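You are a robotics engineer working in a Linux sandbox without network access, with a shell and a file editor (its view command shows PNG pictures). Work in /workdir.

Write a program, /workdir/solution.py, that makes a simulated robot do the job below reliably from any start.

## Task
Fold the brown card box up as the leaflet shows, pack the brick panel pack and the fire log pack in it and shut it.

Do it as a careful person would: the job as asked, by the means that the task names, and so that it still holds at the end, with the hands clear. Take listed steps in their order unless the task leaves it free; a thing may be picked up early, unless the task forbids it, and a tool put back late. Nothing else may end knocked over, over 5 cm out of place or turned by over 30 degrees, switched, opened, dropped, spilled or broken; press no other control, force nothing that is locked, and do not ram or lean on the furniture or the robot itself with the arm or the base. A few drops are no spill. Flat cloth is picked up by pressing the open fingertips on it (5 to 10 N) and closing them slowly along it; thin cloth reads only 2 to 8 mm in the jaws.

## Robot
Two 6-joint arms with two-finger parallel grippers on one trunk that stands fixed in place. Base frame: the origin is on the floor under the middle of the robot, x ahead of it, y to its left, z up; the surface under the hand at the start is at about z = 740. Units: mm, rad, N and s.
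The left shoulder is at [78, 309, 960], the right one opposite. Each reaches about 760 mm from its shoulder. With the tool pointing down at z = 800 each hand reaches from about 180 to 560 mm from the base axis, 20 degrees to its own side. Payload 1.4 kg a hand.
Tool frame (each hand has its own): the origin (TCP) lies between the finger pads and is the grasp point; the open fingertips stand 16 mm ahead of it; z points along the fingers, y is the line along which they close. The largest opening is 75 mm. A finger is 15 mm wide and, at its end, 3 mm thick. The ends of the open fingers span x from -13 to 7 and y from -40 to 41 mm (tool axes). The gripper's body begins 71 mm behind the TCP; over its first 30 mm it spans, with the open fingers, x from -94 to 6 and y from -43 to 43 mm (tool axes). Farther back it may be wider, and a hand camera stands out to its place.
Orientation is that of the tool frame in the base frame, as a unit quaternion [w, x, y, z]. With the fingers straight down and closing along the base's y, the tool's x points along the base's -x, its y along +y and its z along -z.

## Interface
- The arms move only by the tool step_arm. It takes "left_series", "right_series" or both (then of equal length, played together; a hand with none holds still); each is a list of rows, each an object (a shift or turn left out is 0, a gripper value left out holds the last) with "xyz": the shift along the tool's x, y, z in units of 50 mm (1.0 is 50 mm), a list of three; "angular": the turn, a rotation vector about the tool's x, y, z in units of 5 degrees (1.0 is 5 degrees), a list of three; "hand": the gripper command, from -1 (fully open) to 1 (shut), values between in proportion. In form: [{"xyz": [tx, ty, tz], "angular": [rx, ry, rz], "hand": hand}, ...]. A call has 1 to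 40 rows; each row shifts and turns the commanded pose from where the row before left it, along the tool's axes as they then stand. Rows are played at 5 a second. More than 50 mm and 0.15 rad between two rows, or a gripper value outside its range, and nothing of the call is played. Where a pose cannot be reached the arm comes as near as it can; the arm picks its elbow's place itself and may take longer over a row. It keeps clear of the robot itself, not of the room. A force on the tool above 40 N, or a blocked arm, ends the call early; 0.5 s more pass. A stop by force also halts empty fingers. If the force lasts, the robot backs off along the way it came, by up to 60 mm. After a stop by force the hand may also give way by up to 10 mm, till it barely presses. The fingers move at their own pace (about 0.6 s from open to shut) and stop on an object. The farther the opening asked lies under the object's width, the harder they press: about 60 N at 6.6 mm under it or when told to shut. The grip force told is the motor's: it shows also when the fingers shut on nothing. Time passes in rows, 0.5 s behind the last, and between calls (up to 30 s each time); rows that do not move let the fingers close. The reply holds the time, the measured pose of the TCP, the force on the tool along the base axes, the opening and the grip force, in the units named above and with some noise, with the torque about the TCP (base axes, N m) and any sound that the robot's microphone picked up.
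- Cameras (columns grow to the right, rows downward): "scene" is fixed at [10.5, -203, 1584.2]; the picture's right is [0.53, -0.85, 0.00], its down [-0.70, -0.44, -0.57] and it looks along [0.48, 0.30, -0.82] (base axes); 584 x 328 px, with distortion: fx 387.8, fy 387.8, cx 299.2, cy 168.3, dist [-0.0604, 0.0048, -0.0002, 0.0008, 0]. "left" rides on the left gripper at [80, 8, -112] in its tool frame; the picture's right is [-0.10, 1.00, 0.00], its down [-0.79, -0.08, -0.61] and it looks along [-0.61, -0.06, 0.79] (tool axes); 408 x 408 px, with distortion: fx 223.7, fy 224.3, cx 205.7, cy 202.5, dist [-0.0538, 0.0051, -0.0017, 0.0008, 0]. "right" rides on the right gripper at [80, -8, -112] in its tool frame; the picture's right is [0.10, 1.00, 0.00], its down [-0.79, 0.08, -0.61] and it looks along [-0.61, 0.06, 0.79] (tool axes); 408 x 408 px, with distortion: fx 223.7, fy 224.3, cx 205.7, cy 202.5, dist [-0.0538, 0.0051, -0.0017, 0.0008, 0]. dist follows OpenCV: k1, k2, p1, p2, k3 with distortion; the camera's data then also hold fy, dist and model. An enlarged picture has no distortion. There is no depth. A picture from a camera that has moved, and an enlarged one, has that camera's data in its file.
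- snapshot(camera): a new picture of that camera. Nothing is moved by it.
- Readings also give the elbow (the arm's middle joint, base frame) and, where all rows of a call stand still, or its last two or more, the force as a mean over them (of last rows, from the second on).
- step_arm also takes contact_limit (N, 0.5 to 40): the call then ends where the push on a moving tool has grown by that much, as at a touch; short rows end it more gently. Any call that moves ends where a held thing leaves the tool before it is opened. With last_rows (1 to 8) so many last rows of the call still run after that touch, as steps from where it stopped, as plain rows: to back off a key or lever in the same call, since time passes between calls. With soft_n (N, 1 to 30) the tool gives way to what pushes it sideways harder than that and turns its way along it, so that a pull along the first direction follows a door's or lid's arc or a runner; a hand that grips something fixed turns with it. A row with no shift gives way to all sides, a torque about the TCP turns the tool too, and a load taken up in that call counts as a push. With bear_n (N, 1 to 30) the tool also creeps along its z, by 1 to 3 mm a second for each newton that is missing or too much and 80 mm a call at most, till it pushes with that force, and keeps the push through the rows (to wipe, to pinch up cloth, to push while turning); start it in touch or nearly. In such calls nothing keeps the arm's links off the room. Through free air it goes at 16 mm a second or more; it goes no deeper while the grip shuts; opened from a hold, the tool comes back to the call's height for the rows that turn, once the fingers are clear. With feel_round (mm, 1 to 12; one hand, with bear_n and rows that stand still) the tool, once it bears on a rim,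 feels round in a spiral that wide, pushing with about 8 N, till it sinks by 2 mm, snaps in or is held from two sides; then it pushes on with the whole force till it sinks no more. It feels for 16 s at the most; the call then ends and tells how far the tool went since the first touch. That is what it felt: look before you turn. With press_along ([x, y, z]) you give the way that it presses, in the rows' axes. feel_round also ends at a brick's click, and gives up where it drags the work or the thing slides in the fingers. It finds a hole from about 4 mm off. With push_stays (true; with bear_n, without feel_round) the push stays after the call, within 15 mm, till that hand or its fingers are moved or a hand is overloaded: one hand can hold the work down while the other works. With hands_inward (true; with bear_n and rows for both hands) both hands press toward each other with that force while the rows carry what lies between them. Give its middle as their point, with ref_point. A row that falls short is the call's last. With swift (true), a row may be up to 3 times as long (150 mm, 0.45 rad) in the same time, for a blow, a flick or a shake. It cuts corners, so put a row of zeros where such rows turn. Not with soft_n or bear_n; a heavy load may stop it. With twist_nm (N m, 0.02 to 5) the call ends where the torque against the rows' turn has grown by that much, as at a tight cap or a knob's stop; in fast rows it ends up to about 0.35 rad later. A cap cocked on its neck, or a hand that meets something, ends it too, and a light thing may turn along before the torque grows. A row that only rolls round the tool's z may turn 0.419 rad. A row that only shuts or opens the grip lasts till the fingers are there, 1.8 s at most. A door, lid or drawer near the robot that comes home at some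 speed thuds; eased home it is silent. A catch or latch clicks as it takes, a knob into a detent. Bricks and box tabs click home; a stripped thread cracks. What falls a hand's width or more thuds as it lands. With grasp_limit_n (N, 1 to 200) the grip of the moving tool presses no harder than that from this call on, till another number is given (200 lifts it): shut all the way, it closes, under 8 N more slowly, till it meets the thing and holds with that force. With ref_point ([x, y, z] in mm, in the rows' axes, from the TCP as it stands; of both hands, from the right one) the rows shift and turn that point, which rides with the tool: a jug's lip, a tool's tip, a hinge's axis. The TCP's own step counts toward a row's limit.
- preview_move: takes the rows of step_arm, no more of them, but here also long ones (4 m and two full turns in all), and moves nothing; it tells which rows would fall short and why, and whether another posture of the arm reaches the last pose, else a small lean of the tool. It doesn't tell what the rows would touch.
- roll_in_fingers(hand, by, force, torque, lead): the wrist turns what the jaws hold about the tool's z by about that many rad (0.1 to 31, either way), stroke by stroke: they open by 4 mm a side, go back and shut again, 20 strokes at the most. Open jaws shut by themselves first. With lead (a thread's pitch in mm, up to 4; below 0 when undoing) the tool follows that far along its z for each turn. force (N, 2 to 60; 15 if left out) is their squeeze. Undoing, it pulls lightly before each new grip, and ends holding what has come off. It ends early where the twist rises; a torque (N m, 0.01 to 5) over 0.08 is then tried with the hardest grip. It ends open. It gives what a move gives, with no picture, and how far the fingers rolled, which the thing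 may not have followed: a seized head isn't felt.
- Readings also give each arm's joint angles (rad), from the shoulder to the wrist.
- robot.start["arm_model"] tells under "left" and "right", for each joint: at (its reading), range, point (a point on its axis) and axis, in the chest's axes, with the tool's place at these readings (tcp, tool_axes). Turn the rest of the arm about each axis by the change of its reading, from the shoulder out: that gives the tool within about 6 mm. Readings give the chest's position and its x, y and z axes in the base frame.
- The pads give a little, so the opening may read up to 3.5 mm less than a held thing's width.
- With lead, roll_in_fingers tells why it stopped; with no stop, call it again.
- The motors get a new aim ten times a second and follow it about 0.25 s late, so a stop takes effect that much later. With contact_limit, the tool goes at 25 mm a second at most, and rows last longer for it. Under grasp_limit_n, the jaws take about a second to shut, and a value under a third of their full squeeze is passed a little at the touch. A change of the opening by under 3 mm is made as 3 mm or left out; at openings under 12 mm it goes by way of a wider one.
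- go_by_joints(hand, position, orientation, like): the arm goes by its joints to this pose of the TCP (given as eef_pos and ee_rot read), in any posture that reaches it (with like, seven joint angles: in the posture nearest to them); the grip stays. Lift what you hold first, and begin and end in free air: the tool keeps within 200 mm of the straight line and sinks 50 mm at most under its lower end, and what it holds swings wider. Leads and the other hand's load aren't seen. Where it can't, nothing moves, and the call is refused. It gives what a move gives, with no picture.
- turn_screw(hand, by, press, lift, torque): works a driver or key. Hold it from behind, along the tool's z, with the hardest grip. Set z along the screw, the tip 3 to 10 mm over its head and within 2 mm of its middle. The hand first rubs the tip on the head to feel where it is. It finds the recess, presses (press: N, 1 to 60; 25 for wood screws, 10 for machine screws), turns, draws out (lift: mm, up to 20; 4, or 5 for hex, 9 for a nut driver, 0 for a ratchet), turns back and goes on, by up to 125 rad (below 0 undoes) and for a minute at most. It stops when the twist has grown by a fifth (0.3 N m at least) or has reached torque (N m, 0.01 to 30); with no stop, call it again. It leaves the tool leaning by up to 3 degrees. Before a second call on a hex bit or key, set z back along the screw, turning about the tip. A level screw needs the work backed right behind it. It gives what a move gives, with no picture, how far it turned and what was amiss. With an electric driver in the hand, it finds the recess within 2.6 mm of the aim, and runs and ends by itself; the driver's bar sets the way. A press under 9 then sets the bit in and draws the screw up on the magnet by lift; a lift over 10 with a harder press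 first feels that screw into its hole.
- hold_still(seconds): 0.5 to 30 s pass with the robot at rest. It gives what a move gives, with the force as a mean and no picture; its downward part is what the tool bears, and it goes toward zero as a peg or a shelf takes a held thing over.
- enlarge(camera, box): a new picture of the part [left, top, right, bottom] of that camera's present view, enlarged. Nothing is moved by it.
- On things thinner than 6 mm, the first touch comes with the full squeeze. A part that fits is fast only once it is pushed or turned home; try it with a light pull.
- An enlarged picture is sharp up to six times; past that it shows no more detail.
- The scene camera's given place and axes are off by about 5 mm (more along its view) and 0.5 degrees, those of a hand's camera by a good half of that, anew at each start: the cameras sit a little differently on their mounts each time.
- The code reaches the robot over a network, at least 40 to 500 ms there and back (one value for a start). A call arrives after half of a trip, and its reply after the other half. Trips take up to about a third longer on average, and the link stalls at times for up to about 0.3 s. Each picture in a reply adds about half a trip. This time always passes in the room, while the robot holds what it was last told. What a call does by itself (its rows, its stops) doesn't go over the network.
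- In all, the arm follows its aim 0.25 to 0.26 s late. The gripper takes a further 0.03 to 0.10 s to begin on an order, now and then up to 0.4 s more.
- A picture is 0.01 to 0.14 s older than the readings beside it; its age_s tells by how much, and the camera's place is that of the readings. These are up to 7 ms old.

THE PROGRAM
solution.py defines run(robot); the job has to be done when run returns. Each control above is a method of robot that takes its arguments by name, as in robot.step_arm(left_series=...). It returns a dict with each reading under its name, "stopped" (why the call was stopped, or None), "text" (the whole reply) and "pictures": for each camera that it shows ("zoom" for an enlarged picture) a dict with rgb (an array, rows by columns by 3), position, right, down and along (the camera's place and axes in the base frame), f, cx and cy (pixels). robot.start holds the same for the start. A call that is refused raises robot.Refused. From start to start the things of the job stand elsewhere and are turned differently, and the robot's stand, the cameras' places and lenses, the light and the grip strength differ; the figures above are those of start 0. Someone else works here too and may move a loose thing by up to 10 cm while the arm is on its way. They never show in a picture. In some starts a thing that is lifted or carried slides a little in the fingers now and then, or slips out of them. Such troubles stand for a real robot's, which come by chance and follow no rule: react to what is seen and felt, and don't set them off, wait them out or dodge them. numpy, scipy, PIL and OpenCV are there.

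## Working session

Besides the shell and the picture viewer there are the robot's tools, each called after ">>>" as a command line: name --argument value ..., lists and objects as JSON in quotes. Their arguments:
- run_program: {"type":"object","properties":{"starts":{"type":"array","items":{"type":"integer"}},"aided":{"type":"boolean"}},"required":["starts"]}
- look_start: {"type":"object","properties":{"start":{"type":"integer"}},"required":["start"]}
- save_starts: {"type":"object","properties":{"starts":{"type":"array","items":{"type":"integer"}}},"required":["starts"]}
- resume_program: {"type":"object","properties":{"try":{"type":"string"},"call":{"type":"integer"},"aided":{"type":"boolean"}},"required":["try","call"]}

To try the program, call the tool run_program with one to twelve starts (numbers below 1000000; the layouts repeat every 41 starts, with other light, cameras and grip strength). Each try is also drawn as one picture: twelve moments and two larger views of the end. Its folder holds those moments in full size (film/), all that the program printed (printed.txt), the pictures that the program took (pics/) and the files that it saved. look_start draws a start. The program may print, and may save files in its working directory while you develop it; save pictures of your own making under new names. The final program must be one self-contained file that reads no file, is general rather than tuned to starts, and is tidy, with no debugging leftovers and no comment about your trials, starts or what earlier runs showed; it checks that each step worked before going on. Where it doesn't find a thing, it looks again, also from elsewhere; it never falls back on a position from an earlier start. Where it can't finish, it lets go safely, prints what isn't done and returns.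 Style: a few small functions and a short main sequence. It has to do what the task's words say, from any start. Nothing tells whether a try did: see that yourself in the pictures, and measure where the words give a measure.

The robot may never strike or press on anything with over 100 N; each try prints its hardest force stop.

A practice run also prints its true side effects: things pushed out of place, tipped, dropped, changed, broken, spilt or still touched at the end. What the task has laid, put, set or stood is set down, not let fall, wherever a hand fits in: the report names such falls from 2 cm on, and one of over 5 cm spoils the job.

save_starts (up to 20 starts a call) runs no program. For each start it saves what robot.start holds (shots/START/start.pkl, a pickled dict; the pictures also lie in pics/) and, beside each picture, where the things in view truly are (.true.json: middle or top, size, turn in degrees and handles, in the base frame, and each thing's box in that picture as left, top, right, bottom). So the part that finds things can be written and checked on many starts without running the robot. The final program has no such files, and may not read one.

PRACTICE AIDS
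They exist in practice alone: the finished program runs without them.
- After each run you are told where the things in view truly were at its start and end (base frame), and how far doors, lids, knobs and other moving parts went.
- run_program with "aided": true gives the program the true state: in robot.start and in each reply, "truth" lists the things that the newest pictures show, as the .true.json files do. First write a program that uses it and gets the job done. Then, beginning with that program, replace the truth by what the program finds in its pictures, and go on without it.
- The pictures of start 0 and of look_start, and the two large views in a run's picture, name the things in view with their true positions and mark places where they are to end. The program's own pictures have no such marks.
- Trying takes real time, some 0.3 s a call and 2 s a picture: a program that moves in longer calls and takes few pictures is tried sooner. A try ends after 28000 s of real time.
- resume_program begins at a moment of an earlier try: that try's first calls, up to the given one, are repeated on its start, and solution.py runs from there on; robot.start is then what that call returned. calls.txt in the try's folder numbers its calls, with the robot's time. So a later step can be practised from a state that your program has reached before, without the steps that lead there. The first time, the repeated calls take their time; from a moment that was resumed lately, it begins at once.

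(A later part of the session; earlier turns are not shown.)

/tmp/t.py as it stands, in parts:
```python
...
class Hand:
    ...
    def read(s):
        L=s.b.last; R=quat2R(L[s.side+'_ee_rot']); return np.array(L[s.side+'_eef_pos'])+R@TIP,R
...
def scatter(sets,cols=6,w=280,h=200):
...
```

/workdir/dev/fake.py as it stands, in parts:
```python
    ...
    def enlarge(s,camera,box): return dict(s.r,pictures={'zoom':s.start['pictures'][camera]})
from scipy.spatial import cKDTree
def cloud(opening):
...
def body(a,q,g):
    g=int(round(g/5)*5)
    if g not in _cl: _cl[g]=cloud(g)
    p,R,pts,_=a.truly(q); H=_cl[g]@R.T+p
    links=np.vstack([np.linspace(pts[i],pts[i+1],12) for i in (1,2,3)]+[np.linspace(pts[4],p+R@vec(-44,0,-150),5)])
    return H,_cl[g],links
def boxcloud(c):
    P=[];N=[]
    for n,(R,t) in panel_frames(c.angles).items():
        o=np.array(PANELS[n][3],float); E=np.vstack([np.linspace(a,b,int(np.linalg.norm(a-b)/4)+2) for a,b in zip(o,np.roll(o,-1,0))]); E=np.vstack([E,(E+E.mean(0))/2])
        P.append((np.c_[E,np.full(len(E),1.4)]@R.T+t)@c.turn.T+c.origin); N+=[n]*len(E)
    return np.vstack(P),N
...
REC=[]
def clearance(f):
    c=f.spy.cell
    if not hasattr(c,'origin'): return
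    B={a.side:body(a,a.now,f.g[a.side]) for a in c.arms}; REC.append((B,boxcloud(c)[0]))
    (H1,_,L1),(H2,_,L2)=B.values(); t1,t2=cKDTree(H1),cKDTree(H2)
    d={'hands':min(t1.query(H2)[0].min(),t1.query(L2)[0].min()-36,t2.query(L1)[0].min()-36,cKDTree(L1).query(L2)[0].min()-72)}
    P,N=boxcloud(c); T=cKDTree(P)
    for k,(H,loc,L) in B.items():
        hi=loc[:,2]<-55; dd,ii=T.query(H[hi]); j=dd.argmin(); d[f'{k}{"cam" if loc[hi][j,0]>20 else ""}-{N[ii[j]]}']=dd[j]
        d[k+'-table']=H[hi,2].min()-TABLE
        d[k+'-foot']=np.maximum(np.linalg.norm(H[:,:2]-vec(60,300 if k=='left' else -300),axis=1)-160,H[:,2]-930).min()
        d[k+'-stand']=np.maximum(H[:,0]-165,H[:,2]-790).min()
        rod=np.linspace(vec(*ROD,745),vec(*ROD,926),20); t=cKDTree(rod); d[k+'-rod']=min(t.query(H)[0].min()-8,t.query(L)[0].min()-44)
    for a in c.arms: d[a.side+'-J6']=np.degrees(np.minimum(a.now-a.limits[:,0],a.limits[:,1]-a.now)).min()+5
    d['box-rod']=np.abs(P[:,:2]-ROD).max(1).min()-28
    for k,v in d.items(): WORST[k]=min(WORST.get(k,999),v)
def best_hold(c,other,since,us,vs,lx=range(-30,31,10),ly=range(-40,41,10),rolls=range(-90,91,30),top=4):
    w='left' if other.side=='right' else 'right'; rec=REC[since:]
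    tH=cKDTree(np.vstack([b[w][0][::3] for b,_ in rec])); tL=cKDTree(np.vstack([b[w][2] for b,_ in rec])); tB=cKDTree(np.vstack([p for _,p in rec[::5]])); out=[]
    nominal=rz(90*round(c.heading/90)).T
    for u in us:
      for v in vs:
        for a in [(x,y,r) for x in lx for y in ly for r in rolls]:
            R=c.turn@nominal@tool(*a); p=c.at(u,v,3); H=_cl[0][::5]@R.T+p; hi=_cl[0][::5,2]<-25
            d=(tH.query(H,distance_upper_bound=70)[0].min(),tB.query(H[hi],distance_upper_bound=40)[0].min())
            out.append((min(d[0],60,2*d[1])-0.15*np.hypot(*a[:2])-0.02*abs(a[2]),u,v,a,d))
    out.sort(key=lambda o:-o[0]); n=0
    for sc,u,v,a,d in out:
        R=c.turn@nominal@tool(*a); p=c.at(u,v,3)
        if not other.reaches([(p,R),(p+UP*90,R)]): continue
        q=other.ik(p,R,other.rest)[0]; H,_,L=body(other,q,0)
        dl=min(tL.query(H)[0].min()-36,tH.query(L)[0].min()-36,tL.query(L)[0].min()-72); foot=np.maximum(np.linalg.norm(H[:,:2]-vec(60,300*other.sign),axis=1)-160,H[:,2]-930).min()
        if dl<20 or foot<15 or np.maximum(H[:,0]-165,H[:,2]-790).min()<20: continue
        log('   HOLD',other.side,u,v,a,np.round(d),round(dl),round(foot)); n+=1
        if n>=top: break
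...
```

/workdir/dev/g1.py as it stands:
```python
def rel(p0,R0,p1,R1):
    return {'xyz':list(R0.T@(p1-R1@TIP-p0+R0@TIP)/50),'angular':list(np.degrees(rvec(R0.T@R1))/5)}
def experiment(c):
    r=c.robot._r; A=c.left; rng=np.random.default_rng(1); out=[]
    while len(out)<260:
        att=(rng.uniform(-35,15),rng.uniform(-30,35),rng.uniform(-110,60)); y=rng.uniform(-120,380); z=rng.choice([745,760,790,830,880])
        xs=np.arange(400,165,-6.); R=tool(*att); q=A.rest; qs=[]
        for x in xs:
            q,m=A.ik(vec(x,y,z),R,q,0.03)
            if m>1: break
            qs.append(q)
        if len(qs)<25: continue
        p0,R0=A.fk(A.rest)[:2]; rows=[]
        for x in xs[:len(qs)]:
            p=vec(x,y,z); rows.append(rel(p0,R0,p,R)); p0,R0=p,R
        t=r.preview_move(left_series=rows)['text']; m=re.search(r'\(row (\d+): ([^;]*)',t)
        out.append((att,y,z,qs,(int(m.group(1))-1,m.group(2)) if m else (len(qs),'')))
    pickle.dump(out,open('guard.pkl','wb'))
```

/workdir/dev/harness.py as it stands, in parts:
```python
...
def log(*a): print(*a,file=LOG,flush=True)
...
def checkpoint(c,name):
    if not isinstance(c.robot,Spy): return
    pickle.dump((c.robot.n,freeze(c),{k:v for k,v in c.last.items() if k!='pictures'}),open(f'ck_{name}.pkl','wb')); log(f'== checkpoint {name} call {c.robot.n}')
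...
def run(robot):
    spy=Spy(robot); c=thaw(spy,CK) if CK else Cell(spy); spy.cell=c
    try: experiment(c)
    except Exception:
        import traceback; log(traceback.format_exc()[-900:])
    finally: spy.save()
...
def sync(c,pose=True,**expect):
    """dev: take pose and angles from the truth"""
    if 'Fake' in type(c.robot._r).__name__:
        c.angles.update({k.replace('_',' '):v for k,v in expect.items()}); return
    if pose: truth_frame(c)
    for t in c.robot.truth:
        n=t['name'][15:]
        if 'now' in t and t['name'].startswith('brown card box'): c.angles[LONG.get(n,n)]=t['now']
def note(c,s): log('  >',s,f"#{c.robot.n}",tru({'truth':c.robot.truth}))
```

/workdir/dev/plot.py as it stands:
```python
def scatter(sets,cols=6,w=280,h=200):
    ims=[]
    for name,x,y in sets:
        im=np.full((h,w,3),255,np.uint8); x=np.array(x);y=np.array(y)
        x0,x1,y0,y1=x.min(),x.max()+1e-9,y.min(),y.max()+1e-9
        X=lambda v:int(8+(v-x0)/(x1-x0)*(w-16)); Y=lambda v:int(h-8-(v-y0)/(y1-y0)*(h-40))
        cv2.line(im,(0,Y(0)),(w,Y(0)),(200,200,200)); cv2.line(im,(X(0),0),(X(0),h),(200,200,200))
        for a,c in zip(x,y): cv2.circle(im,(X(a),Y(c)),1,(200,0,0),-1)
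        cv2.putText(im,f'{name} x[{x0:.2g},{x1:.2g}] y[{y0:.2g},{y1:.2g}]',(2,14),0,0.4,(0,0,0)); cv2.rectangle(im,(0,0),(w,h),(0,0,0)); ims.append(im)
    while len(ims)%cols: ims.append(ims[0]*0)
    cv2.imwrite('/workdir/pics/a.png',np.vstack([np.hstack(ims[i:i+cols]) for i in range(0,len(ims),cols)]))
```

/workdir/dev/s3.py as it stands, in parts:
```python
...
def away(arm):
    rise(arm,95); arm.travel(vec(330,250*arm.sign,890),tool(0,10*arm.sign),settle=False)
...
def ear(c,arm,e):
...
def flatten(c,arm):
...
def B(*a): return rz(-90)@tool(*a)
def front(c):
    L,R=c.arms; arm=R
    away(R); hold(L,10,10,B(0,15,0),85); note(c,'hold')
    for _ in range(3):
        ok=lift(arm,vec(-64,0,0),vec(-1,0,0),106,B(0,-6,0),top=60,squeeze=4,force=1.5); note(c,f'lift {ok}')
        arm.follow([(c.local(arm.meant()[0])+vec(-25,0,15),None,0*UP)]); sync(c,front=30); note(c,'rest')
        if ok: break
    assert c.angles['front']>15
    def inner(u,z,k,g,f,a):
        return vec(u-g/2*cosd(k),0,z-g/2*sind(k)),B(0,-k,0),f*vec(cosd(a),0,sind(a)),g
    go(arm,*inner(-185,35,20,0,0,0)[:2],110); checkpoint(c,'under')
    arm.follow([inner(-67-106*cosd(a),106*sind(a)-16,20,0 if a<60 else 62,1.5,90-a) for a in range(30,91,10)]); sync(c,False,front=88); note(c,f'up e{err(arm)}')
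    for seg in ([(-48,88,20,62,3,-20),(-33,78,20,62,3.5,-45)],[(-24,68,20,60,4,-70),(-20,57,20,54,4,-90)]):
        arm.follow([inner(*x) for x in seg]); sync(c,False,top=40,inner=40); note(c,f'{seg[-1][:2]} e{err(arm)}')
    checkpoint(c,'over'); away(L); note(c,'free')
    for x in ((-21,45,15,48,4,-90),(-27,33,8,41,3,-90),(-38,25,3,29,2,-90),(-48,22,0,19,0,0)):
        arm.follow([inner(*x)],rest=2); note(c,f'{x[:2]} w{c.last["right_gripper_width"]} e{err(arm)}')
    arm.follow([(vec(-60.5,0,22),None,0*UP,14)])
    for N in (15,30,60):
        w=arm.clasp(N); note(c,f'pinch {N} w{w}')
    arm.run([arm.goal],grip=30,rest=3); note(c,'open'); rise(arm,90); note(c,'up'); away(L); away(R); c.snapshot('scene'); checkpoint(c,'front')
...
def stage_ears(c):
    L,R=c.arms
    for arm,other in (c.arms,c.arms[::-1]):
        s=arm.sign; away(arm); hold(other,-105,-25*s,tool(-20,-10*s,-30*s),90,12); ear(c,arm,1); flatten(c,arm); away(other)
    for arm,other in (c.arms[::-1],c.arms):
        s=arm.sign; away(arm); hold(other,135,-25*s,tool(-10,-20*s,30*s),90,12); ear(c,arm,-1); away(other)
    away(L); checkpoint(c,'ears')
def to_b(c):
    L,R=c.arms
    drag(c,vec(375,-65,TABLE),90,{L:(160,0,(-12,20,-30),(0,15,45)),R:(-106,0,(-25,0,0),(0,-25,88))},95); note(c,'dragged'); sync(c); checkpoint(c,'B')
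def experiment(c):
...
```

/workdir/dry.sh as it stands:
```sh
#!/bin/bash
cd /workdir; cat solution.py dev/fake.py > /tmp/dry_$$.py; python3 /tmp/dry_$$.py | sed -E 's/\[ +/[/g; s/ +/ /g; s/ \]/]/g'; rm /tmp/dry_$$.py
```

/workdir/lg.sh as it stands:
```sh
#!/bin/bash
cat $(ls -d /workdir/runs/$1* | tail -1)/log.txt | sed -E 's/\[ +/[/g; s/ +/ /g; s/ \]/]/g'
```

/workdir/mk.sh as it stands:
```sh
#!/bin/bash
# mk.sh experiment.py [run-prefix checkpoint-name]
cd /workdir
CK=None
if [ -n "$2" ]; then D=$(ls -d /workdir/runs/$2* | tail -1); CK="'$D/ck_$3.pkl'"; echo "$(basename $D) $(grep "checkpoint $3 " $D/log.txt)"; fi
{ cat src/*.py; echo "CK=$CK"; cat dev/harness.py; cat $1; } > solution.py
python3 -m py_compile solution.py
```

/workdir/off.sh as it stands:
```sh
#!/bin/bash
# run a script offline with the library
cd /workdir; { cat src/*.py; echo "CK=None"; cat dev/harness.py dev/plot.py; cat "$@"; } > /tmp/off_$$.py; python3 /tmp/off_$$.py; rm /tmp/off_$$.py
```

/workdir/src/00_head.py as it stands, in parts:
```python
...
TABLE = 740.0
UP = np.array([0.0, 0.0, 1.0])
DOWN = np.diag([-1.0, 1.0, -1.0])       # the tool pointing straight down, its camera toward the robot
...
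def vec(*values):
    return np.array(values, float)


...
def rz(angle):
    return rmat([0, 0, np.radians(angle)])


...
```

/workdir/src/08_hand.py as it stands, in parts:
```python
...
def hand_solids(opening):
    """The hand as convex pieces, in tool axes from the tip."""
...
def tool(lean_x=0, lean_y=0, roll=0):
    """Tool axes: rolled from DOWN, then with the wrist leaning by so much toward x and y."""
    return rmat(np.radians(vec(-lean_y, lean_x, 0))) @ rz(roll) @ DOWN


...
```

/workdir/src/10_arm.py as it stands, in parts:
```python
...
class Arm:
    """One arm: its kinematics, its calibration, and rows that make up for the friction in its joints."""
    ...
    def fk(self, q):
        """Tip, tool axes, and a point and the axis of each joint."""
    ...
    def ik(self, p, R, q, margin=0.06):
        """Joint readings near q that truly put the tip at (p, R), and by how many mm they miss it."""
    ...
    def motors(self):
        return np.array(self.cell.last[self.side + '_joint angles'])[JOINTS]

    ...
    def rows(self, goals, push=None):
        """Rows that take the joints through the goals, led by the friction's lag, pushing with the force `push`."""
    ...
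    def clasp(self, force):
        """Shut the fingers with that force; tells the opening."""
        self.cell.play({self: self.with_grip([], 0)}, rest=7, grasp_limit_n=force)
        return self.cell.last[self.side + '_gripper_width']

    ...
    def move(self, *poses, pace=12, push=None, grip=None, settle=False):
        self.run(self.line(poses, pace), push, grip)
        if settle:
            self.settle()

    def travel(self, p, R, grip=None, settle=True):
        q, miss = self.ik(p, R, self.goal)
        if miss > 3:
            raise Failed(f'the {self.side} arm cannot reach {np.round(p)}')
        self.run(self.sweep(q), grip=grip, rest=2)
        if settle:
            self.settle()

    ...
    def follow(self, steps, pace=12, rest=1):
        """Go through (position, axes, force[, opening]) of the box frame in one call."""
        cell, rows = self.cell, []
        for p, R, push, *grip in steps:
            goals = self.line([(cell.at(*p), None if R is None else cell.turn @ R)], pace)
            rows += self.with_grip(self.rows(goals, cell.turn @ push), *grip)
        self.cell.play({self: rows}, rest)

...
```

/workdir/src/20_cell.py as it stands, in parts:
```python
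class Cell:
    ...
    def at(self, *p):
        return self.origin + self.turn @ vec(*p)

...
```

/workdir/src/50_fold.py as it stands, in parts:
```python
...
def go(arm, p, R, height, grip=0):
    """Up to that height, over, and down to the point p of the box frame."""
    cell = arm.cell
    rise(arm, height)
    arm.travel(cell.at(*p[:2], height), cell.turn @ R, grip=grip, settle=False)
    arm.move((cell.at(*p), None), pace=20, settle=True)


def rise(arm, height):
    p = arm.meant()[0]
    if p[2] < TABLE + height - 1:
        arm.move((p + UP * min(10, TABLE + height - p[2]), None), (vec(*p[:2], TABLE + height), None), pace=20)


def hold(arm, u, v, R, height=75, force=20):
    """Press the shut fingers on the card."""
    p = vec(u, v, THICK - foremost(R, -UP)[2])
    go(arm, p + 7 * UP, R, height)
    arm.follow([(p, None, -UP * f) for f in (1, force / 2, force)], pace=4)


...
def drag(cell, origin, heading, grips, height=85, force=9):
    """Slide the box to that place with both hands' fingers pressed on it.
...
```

>>> run_program --starts '[0]' --aided true

```text
start 0: the program ran to its end; ended at 42 s after 260 calls; force stops 0; side effects: none; picture: runs/025_start0/film.png
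truly, at the start (base frame, mm): brown card box middle [400.0, 26.0, 741.0], turned -66.0 degrees; brick panel pack middle [437.0, -188.0, 748.0], turned -82.0 degrees; brown card box inside top [402.0, 27.0, 743.0], turned -66.0 degrees; fire log pack middle [567.0, -209.0, 748.0], turned -74.0 degrees; brass tie rod middle [555.0, -309.0, 836.0], turned 90.0 degrees; brown card box right front ear middle [359.0, -103.0, 741.0], turned to -0.0 degrees (shut 90.0, open 0.0); brown card box right side middle [441.0, -67.0, 741.0], turned to -0.0 degrees (shut 90.0, open 0.0); stair tread middle [532.0, -420.0, 773.0], turned 96.0 degrees; brown card box inner wall middle [265.0, -32.0, 741.0], turned to -0.0 degrees (shut 90.0, open 0.0); brown card box wall top middle [292.0, -21.0, 741.0], turned to -0.0 degrees (shut 90.0, open 0.0); stair tread middle [653.0, -307.0, 773.0], turned 84.0 degrees; brown card box front wall middle [318.0, -10.0, 741.0], turned to -0.0 degrees (shut 90.0, open 0.0); brown card box right back ear middle [523.0, -31.0, 741.0], turned to 0.0 degrees (shut 90.0, open 0.0); brown card box left back ear middle [441.0, 156.0, 741.0], turned to 0.0 degrees (shut 90.0, open 0.0); brown card box left lid wing middle [526.0, 181.0, 741.0], turned to 0.0 degrees (shut 90.0, open 0.0); brown card box back wall middle [483.0, 62.0, 741.0], turned to -0.0 degrees (shut 90.0, open 0.0)
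truly, at the end (base frame, mm): brown card box middle [400.0, 26.0, 741.0], turned -66.0 degrees; brick panel pack middle [437.0, -188.0, 748.0], turned -82.0 degrees; brown card box inside top [402.0, 27.0, 743.0], turned -66.0 degrees; fire log pack middle [567.0, -209.0, 748.0], turned -74.0 degrees; brass tie rod middle [555.0, -309.0, 836.0], turned 90.0 degrees; brown card box right front ear middle [359.0, -103.0, 741.0], turned to -0.0 degrees (shut 90.0, open 0.0); brown card box right side middle [441.0, -67.0, 741.0], turned to -0.0 degrees (shut 90.0, open 0.0); stair tread middle [532.0, -420.0, 773.0], turned 96.0 degrees; brown card box inner wall middle [265.0, -32.0, 741.0], turned to -0.0 degrees (shut 90.0, open 0.0); brown card box wall top middle [292.0, -21.0, 741.0], turned to -0.0 degrees (shut 90.0, open 0.0); stair tread middle [653.0, -307.0, 773.0], turned 84.0 degrees; brown card box front wall middle [318.0, -10.0, 741.0], turned to -0.0 degrees (shut 90.0, open 0.0); brown card box right back ear middle [523.0, -31.0, 741.0], turned to 0.0 degrees (shut 90.0, open 0.0); brown card box left back ear middle [441.0, 156.0, 741.0], turned to 0.0 degrees (shut 90.0, open 0.0); brown card box left lid wing middle [526.0, 181.0, 741.0], turned to 0.0 degrees (shut 90.0, open 0.0); brown card box back wall middle [483.0, 62.0, 741.0], turned to -0.0 degrees (shut 90.0, open 0.0)
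truly, parts that move: brown card box right front ear turns from 90 (shut) to 0 (open) degrees: -0 at the start, -0 to -0 on the way, -0 at the end; brown card box right side turns from 90 (shut) to 0 (open) degrees: -0 at the start, -0 to -0 on the way, -0 at the end; brown card box inner wall turns from 90 (shut) to 0 (open) degrees: -0 at the start, -0 to -0 on the way, -0 at the end; brown card box wall top turns from 90 (shut) to 0 (open) degrees: -0 at the start, -0 to -0 on the way, -0 at the end; brown card box front wall turns from 90 (shut) to 0 (open) degrees: -0 at the start, -0 to -0 on the way, -0 at the end; brown card box right back ear turns from 90 (shut) to 0 (open) degrees: 0 at the start, 0 to 0 on the way, 0 at the end; brown card box left back ear turns from 90 (shut) to 0 (open) degrees: 0 at the start, 0 to 0 on the way, 0 at the end; brown card box left lid wing turns from 90 (shut) to 0 (open) degrees: 0 at the start, 0 to 0 on the way, 0 at the end
```

```bash
cd /workdir && cat > /tmp/g.py <<'E'
from collections import Counter
out=pickle.load(open(sorted(__import__('glob').glob('/workdir/runs/*/guard.pkl'))[-1],'rb')); st=pickle.load(open('/workdir/shots/0/start.pkl','rb')); A=Arm(None,'left',st)
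print(Counter(o[4][1] for o in out))
S=[];F=[]
for att,y,z,qs,(k,why) in out:
    if 'body' in why and k>0: p,R,pts,_=A.fk(qs[k]); S.append(np.r_[p,p+R@vec(80,8,-128),p+R@vec(-40,0,-100)])
    if k>0: p,R,pts,_=A.fk(qs[k-1]); F.append(np.r_[p,p+R@vec(80,8,-128)])
S=np.array(S); F=np.array(F)
scatter([('cam x-y',S[:,4],S[:,3]),('cam x-z',S[:,3],S[:,5]),('tip x-y',S[:,1],S[:,0]),('tip x-z',S[:,0],S[:,2]),('free cam x-y',F[:,4],F[:,3]),('free cam x-z',F[:,3],F[:,5])],3,460,340)
E
./off.sh /tmp/g.py
```

```text
Counter({"the arm would meet the robot's body": 222, '': 38})
```

View /workdir/pics/a.png

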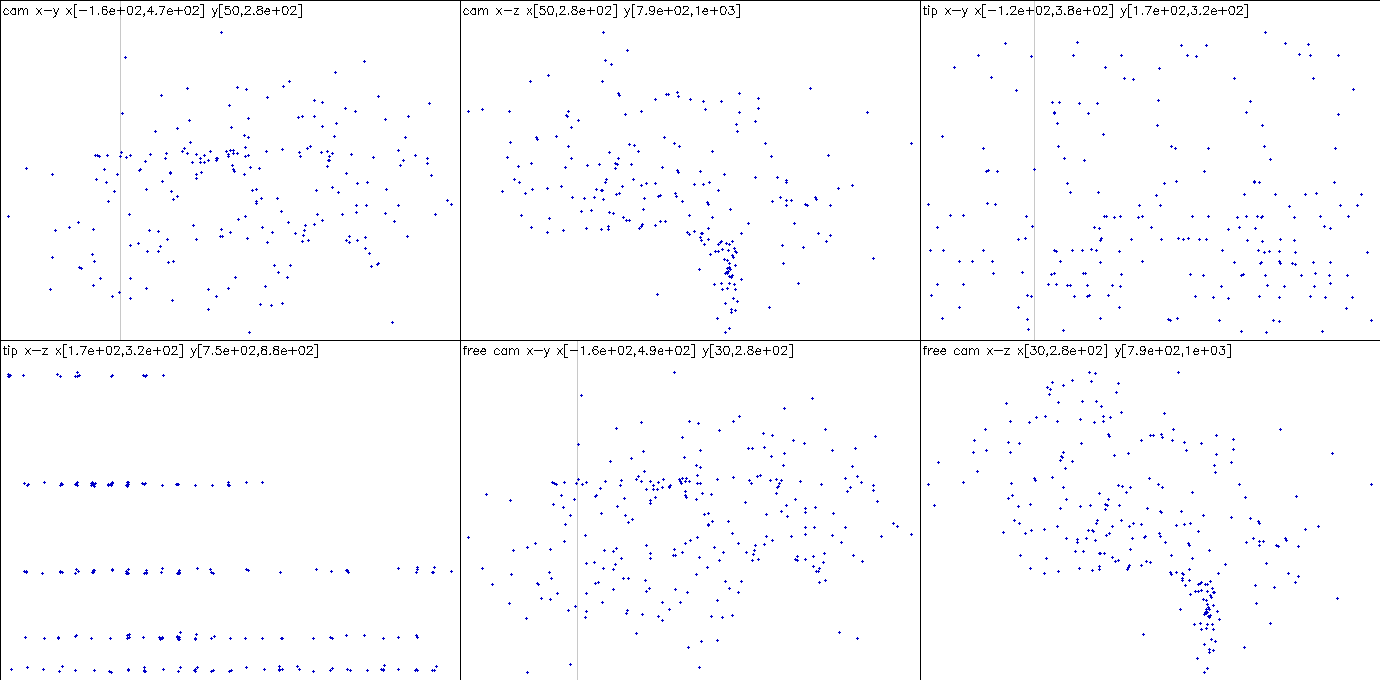

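```bash
cd /workdir && cat > /tmp/g.py <<'E'
out=pickle.load(open(sorted(__import__('glob').glob('/workdir/runs/*/guard.pkl'))[-1],'rb')); st=pickle.load(open('/workdir/shots/0/start.pkl','rb')); A=Arm(None,'left',st)
print(A.points)
def feats(q):
    p,R,pts,_=A.fk(q); cam=p+R@vec(80,8,-128)
    box=lambda P,x,z:np.hypot(np.maximum(P[...,0]-x,0),np.maximum(P[...,2]-z,0))
    H=np.vstack(hand_solids(75))@R.T+p
    up=np.linspace(pts[1],pts[2],30); foot=np.linspace(vec(60,300,830),vec(60,300,pts[1][2]),10)
    return box(cam,148,828),box(H,148,828).min(),np.linalg.norm(up-cam,axis=1).min(),np.linalg.norm(foot-cam,axis=1).min(),np.linalg.norm(foot[:,None]-H[None],axis=2).min(),np.hypot(cam[0]-0,cam[1]),np.degrees(q[2]),np.linalg.norm(foot-pts[4],axis=1).min()
S=np.array([feats(qs[k]) for _,_,_,qs,(k,why) in out if why]); F=np.array([feats(q) for _,_,_,qs,(k,why) in out for q in qs[:k]])
print('free min',F.min(0),'\n 1%',np.percentile(F,0.3,axis=0))
lim=F.min(0)+vec(8,8,8,8,8,8,1,8); ex=(S<lim); print(ex.sum(0),(~ex.any(1)).sum()); print(S[~ex.any(1)][:25])
E
./off.sh /tmp/g.py
```

```text
[[  59.9  300.1  919. ]
 [  77.6  309.5  959.9]
 [ 172.4  360.1 1201. ]
 [ 394.8  478.8 1190.8]
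 [ 430.5  497.9 1117.3]
 [ 395.9  479.9 1081.5]]
free min [  4.    6.7  60.4  68.1  56.8  37.5  27.  152.3] 
 1% [ 40.8  15.1  71.   80.2  75.   93.3  47.9 177.2]
[ 1 81 10 11  8  0  0  2] 120
[[ 35.1  51.8 164.7 129.8 191.9 313.9 155.  250.5]
 [ 37.5  96.8 240.9 228.8 260.4 212.5 142.9 311.2]
 [130.3  30.6 168.6 188.4 230.5 246.  128.  327.3]
 [ 42.2  87.4 322.2 336.2 294.1 163.5 108.7 400.7]
 [ 36.1  45.3 295.3 286.2 200.3 188.3 138.  294.5]
 [ 38.   96.6 169.1 151.1 183.8 434.5 137.9 293.2]
 [ 47.1  80.7 319.8 354.8 397.  185.4  92.8 473. ]
 [ 77.   18.9 330.9 358.7 302.7 112.8 112.2 394. ]
 [145.4  52.  141.5 156.8  68.  439.8 144.7 205.7]
 [ 44.9 107.9 271.5 290.6 284.8 181.6 100.3 418. ]
 [ 46.6  15.2 141.2 127.2 103.2 420.3 153.8 222.8]
 [ 90.7  14.9 215.2 210.5 230.6 293.  133.9 322.9]
 [ 56.1  22.9  98.1  82.2 161.7 277.7 157.3 220.7]
 [114.8  28.5 196.5 242.  312.7 167.4 101.4 410.1]
 [ 88.2  22.  118.1 123.8  84.8 408.6 156.5 188.4]
 [ 30.5  51.6 224.5 202.6 247.  224.2 150.5 284.5]
 [ 39.5  75.3 235.7 230.2 280.9 204.4 125.5 362.9]
 [ 94.3  27.9 143.6 158.5 226.1 199.1 136.9 300.3]
 [ 44.7  42.3 343.9 351.2 237.2 168.4 139.7 309.9]
 [ 82.1  28.5 124.6 134.3 202.7 216.5 141.6 279.6]
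 [ 81.8  27.5 214.  227.7 217.3 103.3 119.5 342.5]
 [115.4  18.7  75.3  83.2 102.4 243.5 157.5 197.7]
 [ 37.8 112.2 214.7 203.1 221.4 225.6 137.5 308.8]
 [ 34.6  73.5 201.6 170.7 164.6 456.9 160.6 229.8]
 [143.9  20.8 188.1 255.3 306.2 183.4  93.5 426.8]]
```

```bash
cd /workdir && python3 - <<'E'
p='dev/fake.py'; s=open(p).read()
s=s.replace("def boxcloud(c):","""def guard(H,L,s):
    own=np.vstack([L[:12],np.linspace(vec(60,300*s,830),vec(60,300*s,960),6)])
    return min(np.hypot(np.maximum(H[:,0]-148,0),np.maximum(H[:,2]-828,0)).min()-32,cKDTree(own).query(H)[0].min()-90)
def boxcloud(c):""")
a=s.index("        d[k+'-foot']"); b=s.index("        rod=np")
s=s[:a]+"        d[k+'-guard']=guard(H,L,1 if k=='left' else -1)+10\n"+s[b:]
a=s.index("; foot=np.maximum("); b=s.index("        log('   HOLD'")
s=s[:a]+"; foot=guard(H,L,other.sign)\n        if dl<20 or foot<8: continue\n"+s[b:]
open(p,'w').write(s)
E
cat > /tmp/g.py <<'E'
src=open('/workdir/dev/fake.py').read(); exec(src[src.index('from scipy.spatial import cKDTree'):src.index('def boxcloud')])
out=pickle.load(open(sorted(__import__('glob').glob('/workdir/runs/*/guard.pkl'))[-1],'rb')); st=pickle.load(open('/workdir/shots/0/start.pkl','rb')); A=Arm(None,'left',st); A.truly=A.fk
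S=np.array([(guard(*body(A,qs[k],75)[::2],1),*A.fk(qs[k])[0],*att) for att,_,_,qs,(k,why) in out if why]); print(np.percentile(S[:,0],[0,25,50,75,90,95,100])); print(S[np.argsort(-S[:,0])[:8]])
E
./off.sh /tmp/g.py
cat > dev/h1.py <<'E'
def experiment(c):
    c.robot.verbose=False; L,R=c.arms; c.origin=vec(385,30,TABLE); c.turn=np.eye(3); c.angles.update({'left side':70,'right side':70})
    away(L); away(R); R.travel(vec(300,-450,950),DOWN)
    n=len(REC); ear(c,L,1); flatten(c,L); best_hold(c,R,n+15,(-105,-85,-50),(-50,-25,0,25),rolls=range(-60,150,30),top=6)
E
cat dev/s3.py dev/h1.py > /tmp/x.py; ./mk.sh /tmp/x.py 023 A2 && time ./dry.sh 2>&1 | grep -E "HOLD|Error|Failed" | cut -c1-200
```

```text
[-80.1 -32.  -22.5 -17.9 -11.9  -8.1   2. ]
[[   2.   166.4   32.3  880.1   15.    32.     3.5]
 [   1.6  190.5 -109.6  881.5  -21.7   28.    43.8]
 [  -3.1  226.2   81.   830.3  -19.8   -0.5  -87.2]
 [  -3.5  244.1   36.9  831.2  -29.5  -16.8  -61.8]
 [  -3.5  226.   116.1  830.6  -18.9  -15.2  -76.1]
 [  -5.1  202.    73.9  830.6  -28.6  -15.5  -14.5]
 [  -5.5  220.5  230.1  829.7  -18.3    0.5   58.9]
 [  -6.5  250.3  -41.9  831.2  -34.8   12.9  -81.9]]
023_start0 == checkpoint A2 call 139
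 HOLD right -105 -50 (-20, -20, 90) [34. 18.] 61 22
 HOLD right -105 -50 (-10, -20, 90) [31. 19.] 48 39
 HOLD right -85 -50 (-30, -20, 90) [34. 16.] 67 22
 HOLD right -105 -25 (-10, -40, 90) [37. 16.] 79 39
 HOLD right -85 -50 (-20, -20, 90) [29. 18.] 52 42
 HOLD right -85 -25 (-20, -40, 90) [37. 16.] 78 40
real	0m33.124s
user	0m33.226s
sys	0m0.057s
```

```bash
cd /workdir && sed -i 's/hold(other,-105,-25\*s,tool(-20,-10\*s,-30\*s),90,12)/hold(other,-103,-45*s,tool(-17,-25*s,90*s),90,12)/; s/R:(-106,0,(-25,0,0),(0,-25,88))/R:(-106,0,(-15,-8,45),(0,-20,88))/' dev/s3.py && ./mk.sh dev/s3.py 023 A2 && ./dry.sh 2>&1 | cut -c1-200 | grep -v "{}" | grep -v "back ear': 11" | head -40
```

```text
023_start0 == checkpoint A2 call 139
 > left front ear 35 150 pinch 0.0 e[0.6 -0.1 0.1] {'left-guard': 7}
== checkpoint ears call 244
 > dragged {'right-guard': -19, 'right-left front ear': 1, 'right-left side': 8}
== checkpoint B call 256
 seat [0. -0.1 0.2] end r 106.1 a 60
== checkpoint under call 270
== checkpoint over call 273
 > free {'hands': 8}
== checkpoint front call 289
```

```bash
cd /workdir && sed -i 's/{L:(160,0,(-12,20,-30),(0,15,45)),R:(-106,0,(-15,-8,45),(0,-20,88))}/{L:(175,10,(-18,18,-70),(0,12,0)),R:(-15,0,(-8,-12,0),(-6,-10,0))}/' dev/s3.py && ./mk.sh dev/s3.py 023 A2 && ./dry.sh 2>&1 | cut -c1-200 | grep -E "dragged|Error|Failed"
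```

```text
023_start0 == checkpoint A2 call 139
 > dragged {'hands': 15, 'right-right back ear': 5}
```

>>> resume_program --try "023_start0" --call 139 --aided true

```text
start 0: the program ran to its end; ended at 528 s after 119 calls; force stops 0; side effects: order box lid is still touched; picture: runs/026_start0/film.png
truly, at the start (base frame, mm): brown card box middle [400.0, 26.0, 741.0], turned -66.0 degrees; brick panel pack middle [437.0, -188.0, 748.0], turned -82.0 degrees; brown card box inside top [402.0, 27.0, 743.0], turned -66.0 degrees; fire log pack middle [567.0, -209.0, 748.0], turned -74.0 degrees; brass tie rod middle [555.0, -309.0, 836.0], turned 90.0 degrees; brown card box right front ear middle [359.0, -103.0, 741.0], turned to -0.0 degrees (shut 90.0, open 0.0); brown card box right side middle [441.0, -67.0, 741.0], turned to -0.0 degrees (shut 90.0, open 0.0); stair tread middle [532.0, -420.0, 773.0], turned 96.0 degrees; brown card box inner wall middle [265.0, -32.0, 741.0], turned to -0.0 degrees (shut 90.0, open 0.0); brown card box wall top middle [292.0, -21.0, 741.0], turned to -0.0 degrees (shut 90.0, open 0.0); stair tread middle [653.0, -307.0, 773.0], turned 84.0 degrees; brown card box front wall middle [318.0, -10.0, 741.0], turned to -0.0 degrees (shut 90.0, open 0.0); brown card box right back ear middle [523.0, -31.0, 741.0], turned to 0.0 degrees (shut 90.0, open 0.0); brown card box left back ear middle [441.0, 156.0, 741.0], turned to 0.0 degrees (shut 90.0, open 0.0); brown card box left lid wing middle [526.0, 181.0, 741.0], turned to 0.0 degrees (shut 90.0, open 0.0); brown card box back wall middle [483.0, 62.0, 741.0], turned to -0.0 degrees (shut 90.0, open 0.0)
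truly, at the end (base frame, mm): brown card box middle [381.0, 25.0, 742.0], turned -88.0 degrees; brick panel pack middle [343.0, -398.0, 748.0], turned 180.0 degrees; brown card box inside top [382.0, 25.0, 743.0], turned -88.0 degrees; fire log pack middle [567.0, -209.0, 748.0], turned -74.0 degrees; brown card box lid middle [555.0, 31.0, 741.0], turned to 0.3 degrees (shut 90.0, open 0.0); brown card box left lid wing middle [555.0, 122.0, 742.0], turned to 0.1 degrees (shut 90.0, open 0.0); brown card box back wall middle [470.0, 28.0, 742.0], turned to -0.4 degrees (shut 90.0, open 0.0); brown card box lid flap middle [635.0, 34.0, 742.0], turned to 0.3 degrees (shut 90.0, open 0.0); brown card box right front ear middle [315.0, -37.0, 776.0], turned to 76.4 degrees (shut 90.0, open 0.0); brown card box right lid wing middle [561.0, -59.0, 742.0], turned to 0.1 degrees (shut 90.0, open 0.0); brown card box right side middle [384.0, -61.0, 765.0], turned to 68.2 degrees (shut 90.0, open 0.0); brown card box right back ear middle [438.0, -33.0, 776.0], turned to 101.8 degrees (shut 90.0, open 0.0); brown card box left back ear middle [433.0, 86.0, 775.0], turned to 101.7 degrees (shut 90.0, open 0.0); brown card box left front ear middle [310.0, 81.0, 775.0], turned to 74.9 degrees (shut 90.0, open 0.0); brown card box front wall middle [291.0, 22.0, 742.0], turned to 0.6 degrees (shut 90.0, open 0.0); brown card box left side middle [378.0, 110.0, 766.0], turned to 70.3 degrees (shut 90.0, open 0.0)
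truly, parts that move: brown card box right front ear turns from 90 (shut) to 0 (open) degrees: -0 at the start, -0 to 149.9 on the way, 76.4 at the end; brown card box right side turns from 90 (shut) to 0 (open) degrees: -0 at the start, -0 to 89.7 on the way, 68.2 at the end; brown card box inner wall turns from 90 (shut) to 0 (open) degrees: -0 at the start, -0 to -0 on the way, -0 at the end; brown card box wall top turns from 90 (shut) to 0 (open) degrees: -0 at the start, -0 to 0.5 on the way, 0.5 at the end; brown card box front wall turns from 90 (shut) to 0 (open) degrees: -0 at the start, -0.1 to 0.7 on the way, 0.6 at the end; brown card box right back ear turns from 90 (shut) to 0 (open) degrees: 0 at the start, 0 to 172 on the way, 101.8 at the end; brown card box left back ear turns from 90 (shut) to 0 (open) degrees: 0 at the start, -1.4 to 172 on the way, 101.7 at the end; brown card box left lid wing turns from 90 (shut) to 0 (open) degrees: 0 at the start, 0 to 0.1 on the way, 0.1 at the end
```

```bash
cd /workdir && ./lg.sh | cut -c1-200 | head -70
```

```text
 > left back ear 0 140 pinch 2.4 e[1.2 0.7 0.6] #153 box(380,27,742;3) LB=1 LF=-1 LS=84 RS=68
 > 70.0 e[0.2 -1.8 1.8] #154 box(380,27,742;3) LB=70 LF=-1 LS=84 RS=68
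 > 140.0 e[-4.5 0.3 1.3] #155 box(380,27,742;3) LB=140 LF=-1 LS=84 RS=68
 > rest #158 box(380,27,742;3) LB=71 LF=-1 LS=70 RS=68
 > left back ear (48, 44) e[-6.1 2.8 -1.7] #164 box(380,27,742;3) LB=128 LF=-1 LS=68 RS=68
 > left back ear (28, 58) e[1.4 2.2 -1.5] #165 box(380,27,742;3) LB=142 LF=-1 LS=73 RS=68
 > pinch 7.3 e[2.4 1.7 -1.2] #167 box(380,27,742;2) LB=172 LF=-1 LS=90 RS=68
 > rest #170 box(381,25,742;2) LB=102 LF=-1 LS=70 RS=68
 > right back ear 0 145 pinch 2.4 e[-1.1 -1.9 -0.2] #187 box(381,23,742;1) LB=102 LF=-1 LS=70 RS=85
 > 72.5 e[0.6 -2.9 -0.2] #188 box(381,23,742;1) LB=102 LF=-1 LS=70 RB=72 RS=85
 > 145.0 e[2.2 -1.3 0.7] #189 box(381,23,742;1) LB=102 LF=-1 LS=70 RB=144 RS=84
 > rest #192 box(381,23,742;1) LB=102 LF=-1 LS=70 RB=73 RS=68
 > right back ear (48, 44) e[-3.9 -4.6 0.6] #199 box(381,23,742;1) LB=102 LF=-1 LS=70 RB=129 RS=65
 > right back ear (28, 58) e[2.3 -2.7 2.4] #200 box(381,23,742;1) LB=102 LF=-1 LS=70 RB=145 RS=72
 > pinch 7.7 e[2.9 -0.7 2.2] #202 box(381,23,742;1) LB=102 LF=-1 LS=70 RB=172 RS=90
 > rest #205 box(382,24,742;2) LB=102 LF=-1 LS=70 RB=103 RS=68
 > right front ear 35 150 pinch 2.4 e[0.6 1.5 0.3] #220 box(381,24,742;2 tilt1) BW=1 LB=102 LS=70 RB=102 RF=35 RS=84
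 > 92.5 e[1.3 1. -1.7] #221 box(381,24,742;2) LB=102 LF=-1 RB=102 RF=93 RS=83
 > 150.0 e[2. -0.2 -2.] #222 box(381,24,742;2) BW=-1 LB=102 LID=1 LS=70 RB=102 RF=150 RS=83
 > rest #225 box(381,24,742;2) FW=1 LB=102 LS=70 RB=102 RF=76 RS=68
 > left front ear 35 150 pinch 2.4 e[-1.4 -1.2 0.4] #242 box(381,25,742;2) LB=102 LF=35 LS=84 RB=102 RF=76
 > 92.5 e[0.2 -0.9 0.2] #243 box(381,25,742;2) LB=102 LF=91 LS=84 RB=102 RF=76
 > 150.0 e[1.1 -0.4 0.5] #244 box(381,25,743;2) BW=-1 LB=102 LF=149 LID=1 LS=83 RB=102 RF=76 RS=68
 > rest #247 box(381,25,742;2) LB=102 LF=75 LS=70 RB=102 RF=76
== checkpoint ears call 251
#258 528s R[-12.9 -16.5 98.8] e[2.1 -16.5 3.8] box(381,25,742;2) LB=102 LF=75 LS=70 RB=102 RF=76 RS=68 right hand out of reach, approached as far as the arm can: row 10 (row 10: the arm would meet the
d(arm, u, v, cell.turn.T @ tool(*begin), height, force)
 ~~~~^^^^^^^^^^^^^^^^^^^^^^^^^^^^^^^^^^^^^^^^^^^^^^^^^^^^^^
 File "solution.py", line 561, in hold
 go(arm, p + 7 * UP, R, height)
 ~~^^^^^^^^^^^^^^^^^^^^^^^^^^^^
 File "solution.py", line 548, in go
 arm.travel(cell.at(*p[:2], height), cell.turn @ R, grip=grip, settle=False)
 ~~~~~~~~~~^^^^^^^^^^^^^^^^^^^^^^^^^^^^^^^^^^^^^^^^^^^^^^^^^^^^^^^^^^^^^^^^^
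 File "solution.py", line 321, in travel
 self.run(self.sweep(q), grip=grip, rest=2)
 ~~~~~~~~^^^^^^^^^^^^^^^^^^^^^^^^^^^^^^^^^^
 File "solution.py", line 280, in run
 self.cell.play({self: self.with_grip(self.rows(goals, push), grip)}, rest)
 ~~~~~~~~~~~~~~^^^^^^^^^^^^^^^^^^^^^^^^^^^^^^^^^^^^^^^^^^^^^^^^^^^^^^^^^^^^
 File "solution.py", line 380, in play
 raise Failed('a move was stopped: ' + stop)
<run_path>.Failed: a move was stopped: out of reach
```

```bash
cd /workdir && grep "#258" runs/026_start0/log.txt | cut -c150-400; cat > dev/g2.py <<'E'
def experiment(c):
    r=c.robot._r; L,R=c.arms; rng=np.random.default_rng(1); out=[]; c.robot.verbose=False
    for la in ((0,0,0),(0,20,-60)):
        L.travel(vec(420,80,900),tool(*la)); n=len(out)
        while len(out)<n+70:
            att=(rng.uniform(-25,15),rng.uniform(-35,10),rng.uniform(-60,110)); x=rng.uniform(300,500); z=rng.uniform(840,960)
            ys=np.arange(-200,70,7.); T=tool(*att); q=R.goal; qs=[]
            for y in ys:
                q,m=R.ik(vec(x,y,z),T,q,0.03)
                if m>1: break
                qs.append(q)
            if len(qs)<30: continue
            p0,R0=R.fk(R.aim)[:2]; rows=[]
            for q in qs:
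                p,T=R.fk(q)[:2]; rows.append(rel(p0,R0,p,T)); p0,R0=p,T
            t=r.preview_move(right_series=rows)['text']; m=re.search(r'\(row (\d+): ([^;]*)',t)
            out.append((L.aim.copy(),L.motors(),qs,(int(m.group(1))-1,m.group(2)) if m else (len(qs),'')))
    pickle.dump(out,open('guard2.pkl','wb'))
E
head -2 dev/g1.py | cat - dev/g2.py > /tmp/x.py; ./mk.sh /tmp/x.py
```

```text
r as the arm can: row 10 (row 10: the arm would meet the other arm; short by 5.0 mm and 0.0 rad)
```

>>> run_program --starts '[0]' --aided true

```text
start 0: the program ran to its end; ended at 35 s after 145 calls; force stops 0; side effects: none; picture: runs/027_start0/film.png
truly, at the start (base frame, mm): brown card box middle [400.0, 26.0, 741.0], turned -66.0 degrees; brick panel pack middle [437.0, -188.0, 748.0], turned -82.0 degrees; brown card box inside top [402.0, 27.0, 743.0], turned -66.0 degrees; fire log pack middle [567.0, -209.0, 748.0], turned -74.0 degrees; brass tie rod middle [555.0, -309.0, 836.0], turned 90.0 degrees; brown card box right front ear middle [359.0, -103.0, 741.0], turned to -0.0 degrees (shut 90.0, open 0.0); brown card box right side middle [441.0, -67.0, 741.0], turned to -0.0 degrees (shut 90.0, open 0.0); stair tread middle [532.0, -420.0, 773.0], turned 96.0 degrees; brown card box inner wall middle [265.0, -32.0, 741.0], turned to -0.0 degrees (shut 90.0, open 0.0); brown card box wall top middle [292.0, -21.0, 741.0], turned to -0.0 degrees (shut 90.0, open 0.0); stair tread middle [653.0, -307.0, 773.0], turned 84.0 degrees; brown card box front wall middle [318.0, -10.0, 741.0], turned to -0.0 degrees (shut 90.0, open 0.0); brown card box right back ear middle [523.0, -31.0, 741.0], turned to 0.0 degrees (shut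 90.0, open 0.0); brown card box left back ear middle [441.0, 156.0, 741.0], turned to 0.0 degrees (shut 90.0, open 0.0); brown card box left lid wing middle [526.0, 181.0, 741.0], turned to 0.0 degrees (shut 90.0, open 0.0); brown card box back wall middle [483.0, 62.0, 741.0], turned to -0.0 degrees (shut 90.0, open 0.0)
truly, at the end (base frame, mm): brown card box middle [400.0, 26.0, 741.0], turned -66.0 degrees; brick panel pack middle [437.0, -188.0, 748.0], turned -82.0 degrees; brown card box inside top [402.0, 27.0, 743.0], turned -66.0 degrees; fire log pack middle [567.0, -209.0, 748.0], turned -74.0 degrees; brown card box back wall middle [483.0, 62.0, 741.0], turned to -0.0 degrees (shut 90.0, open 0.0); brown card box left back ear middle [441.0, 156.0, 741.0], turned to 0.0 degrees (shut 90.0, open 0.0); brown card box left side middle [359.0, 120.0, 741.0], turned to -0.0 degrees (shut 90.0, open 0.0); brass tie rod middle [555.0, -309.0, 836.0], turned 90.0 degrees; brown card box left lid wing middle [526.0, 181.0, 741.0], turned to 0.0 degrees (shut 90.0, open 0.0); brown card box lid middle [560.0, 96.0, 741.0], turned to -0.0 degrees (shut 90.0, open 0.0); brown card box front wall middle [318.0, -10.0, 741.0], turned to -0.0 degrees (shut 90.0, open 0.0); brown card box left front ear middle [277.0, 84.0, 741.0], turned to -0.0 degrees (shut 90.0, open 0.0); brown card box right back ear middle [523.0, -31.0, 741.0], turned to 0.0 degrees (shut 90.0, open 0.0); brown card box right side middle [441.0, -67.0, 741.0], turned to -0.0 degrees (shut 90.0, open 0.0); brown card box wall top middle [292.0, -21.0, 741.0], turned to -0.0 degrees (shut 90.0, open 0.0); brown card box right lid wing middle [599.0, 14.0, 741.0], turned to 0.0 degrees (shut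 90.0, open 0.0)
truly, parts that move: brown card box right front ear turns from 90 (shut) to 0 (open) degrees: -0 at the start, -0 to -0 on the way, -0 at the end; brown card box right side turns from 90 (shut) to 0 (open) degrees: -0 at the start, -0 to -0 on the way, -0 at the end; brown card box inner wall turns from 90 (shut) to 0 (open) degrees: -0 at the start, -0 to -0 on the way, -0 at the end; brown card box wall top turns from 90 (shut) to 0 (open) degrees: -0 at the start, -0 to -0 on the way, -0 at the end; brown card box front wall turns from 90 (shut) to 0 (open) degrees: -0 at the start, -0 to -0 on the way, -0 at the end; brown card box right back ear turns from 90 (shut) to 0 (open) degrees: 0 at the start, 0 to 0 on the way, 0 at the end; brown card box left back ear turns from 90 (shut) to 0 (open) degrees: 0 at the start, 0 to 0 on the way, 0 at the end; brown card box left lid wing turns from 90 (shut) to 0 (open) degrees: 0 at the start, 0 to 0 on the way, 0 at the end
```

```bash
cd /workdir && cat > /tmp/g.py <<'E'
from collections import Counter
src=open('/workdir/dev/fake.py').read(); exec(src[src.index('from scipy.spatial import cKDTree'):src.index('def boxcloud')])
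out=pickle.load(open(sorted(__import__('glob').glob('/workdir/runs/*/guard2.pkl'))[-1],'rb')); st=pickle.load(open('/workdir/shots/0/start.pkl','rb')); A=Arm(None,'left',st); A.truly=A.fk; Bq=Arm(None,'right',st); Bq.truly=Bq.fk
print(Counter(o[3][1] for o in out)); S=[]
for aim,m,qs,(k,why) in out:
    if not why: continue
    H1,l1,L1=body(A,m,75); H2,l2,L2=body(Bq,qs[k],75); t1,t2=cKDTree(H1),cKDTree(H2); d,i=t1.query(H2); j=d.argmin()
    S.append([d[j],t1.query(L2)[0].min()-36,t2.query(L1)[0].min()-36,cKDTree(L1).query(L2)[0].min()-72,*l1[i[j]],*l2[j]])
S=np.array(S); m=S[:,:4].min(1); print(np.percentile(m,[0,10,25,50,75,90,95,100])); print(np.round(S[np.argsort(-m)[:14]]))
E
./off.sh /tmp/g.py
```

```text
Counter({'the arm would meet the other arm': 108, '': 32})
[-34.4 -13.5  -6.    0.5   1.    4.5   7.6  21.1]
[[  25.   21.   99.   66.  -25.  -42.  -22.  -93.  -61.  -82.]
 [  20.   57.   12.   35.    6.  -61.  -82.  -87.   38.  -63.]
 [  14.   54.   11.   21.  -15.  -29. -147.  -90.   10.  -78.]
 [  15.   76.   15.   10.  -35.  -44. -102.  -81.  -59.  -60.]
 [  10.    8.   64.   36.    6.  -61.  -82.  -93.   14. -146.]
 [   8.   20.   43.   22.    6.  -61.  -82.  -90.    0.  -90.]
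 [  12.   51.    8.   17.  -48.  -29. -127.  -93.  -38.  -65.]
 [  16.    7.  100.   63.  -42.  -49.  -39.  -60.   61.  -82.]
 [   5.   16.   47.   15.  -37.  -47.  -35.  -73.   61.  -82.]
 [   5.   11.   54.   25.  -93.  -61.  -65.   13.    8. -147.]
 [  10.   53.    5.   26.  -54.  -29. -131.  -93.  -61.  -71.]
 [  15.    4.  106.   68.  -17.  -42.  -13.  -33.   61.  -65.]
 [   6.    4.   79.   60.  -93.  -61.  -65.  -93.   29. -147.]
 [   3.   53.   40.   26.  -27.  -61.  -82.  -73.  -59.  -62.]]
```

```bash
cd /workdir && cat >> src/50_fold.py <<'E'


def shift(arm, origin, heading, roll=0):
    """Take the box by the arm's own side wall and slide it to that place."""
    cell, p, R = arm.cell, vec(0, 76.5 * arm.sign, 30), tool(0, 0, roll)
    go(arm, p + vec(0, 7 * arm.sign, 0), R, 90, grip=60)
    arm.follow([(p, R, 0 * UP, 14)])
    width = arm.clasp(25)
    start, first, poses = cell.origin, cell.heading, []
    for share in np.linspace(0, 1, 13)[1:]:
        cell.origin, cell.turn = start + (origin - start) * share, rz(first + (heading - first) * share)
        poses.append((cell.at(*p), cell.turn @ R))
    arm.move(*poses, settle=True)
    arm.run([arm.goal], grip=50, rest=3)
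    rise(arm, 90)
    return width
E
python3 - <<'E'
p='/workdir/dev/s3.py'; s=open(p).read()
a=s.index("    drag(c,vec(375,-65"); b=s.index("def experiment")
s=s[:a]+"    w=shift(R,vec(375,-65,TABLE),90); note(c,f'shifted {w}'); sync(c); checkpoint(c,'B')\n"+s[b:]
s=s.replace("hold(L,10,10,B(0,15,0),85)","hold(L,12,10,B(0,24,0),85)").replace("(-24,68,20,60,4,-70),(-20,57,20,54,4,-90)","(-24,68,24,62,4,-70),(-21,57,25,56,4,-90)")
open(p,'w').write(s)
p='/workdir/dev/harness.py'; s=open(p).read()
s=s.replace("        c.angles.update({k.replace('_',' '):v for k,v in expect.items()}); return","        c.angles.update({k.replace('_',' '):v for k,v in expect.items()}); return")
open(p,'w').write(s)
E
./mk.sh dev/s3.py 026 ears && ./dry.sh 2>&1 | cut -c1-200 | grep -v "{}"
```

```text
026_start0 == checkpoint ears call 251
== checkpoint B call 258
 > hold {'left-right back ear': 0}
 seat [0. -0.1 0.2] end r 106.1 a 60
 > lift True {'left-right back ear': 1}
 > rest {'left-right back ear': 1}
== checkpoint under call 277
 > up e[-0.7 -0.1 0.3] {'left-right back ear': 1}
 > (-33, 78) e[-0.7 -0.1 0.3] {'left-right back ear': 1}
 > (-21, 57) e[-1.3 -0.4 -0.] {'left-right back ear': 1}
== checkpoint over call 280
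 > free {'hands': 28, 'left-right back ear': 1}
== checkpoint front call 296
```

```bash
cd /workdir && sed -i 's/hold(L,12,10,B(0,24,0),85)/hold(L,6,20,B(0,24,0),85)/' dev/s3.py; ./mk.sh dev/s3.py 026 ears && ./dry.sh 2>&1 | cut -c1-200 | grep -E "hold|hands"
```

```text
026_start0 == checkpoint ears call 251
 > hold {'left-right back ear': 0}
 > (-21, 57) e[-1.3 -0.4 -0.] {'hands': 25, 'left-right back ear': 1}
 > free {'hands': 24, 'left-right back ear': 1}
```

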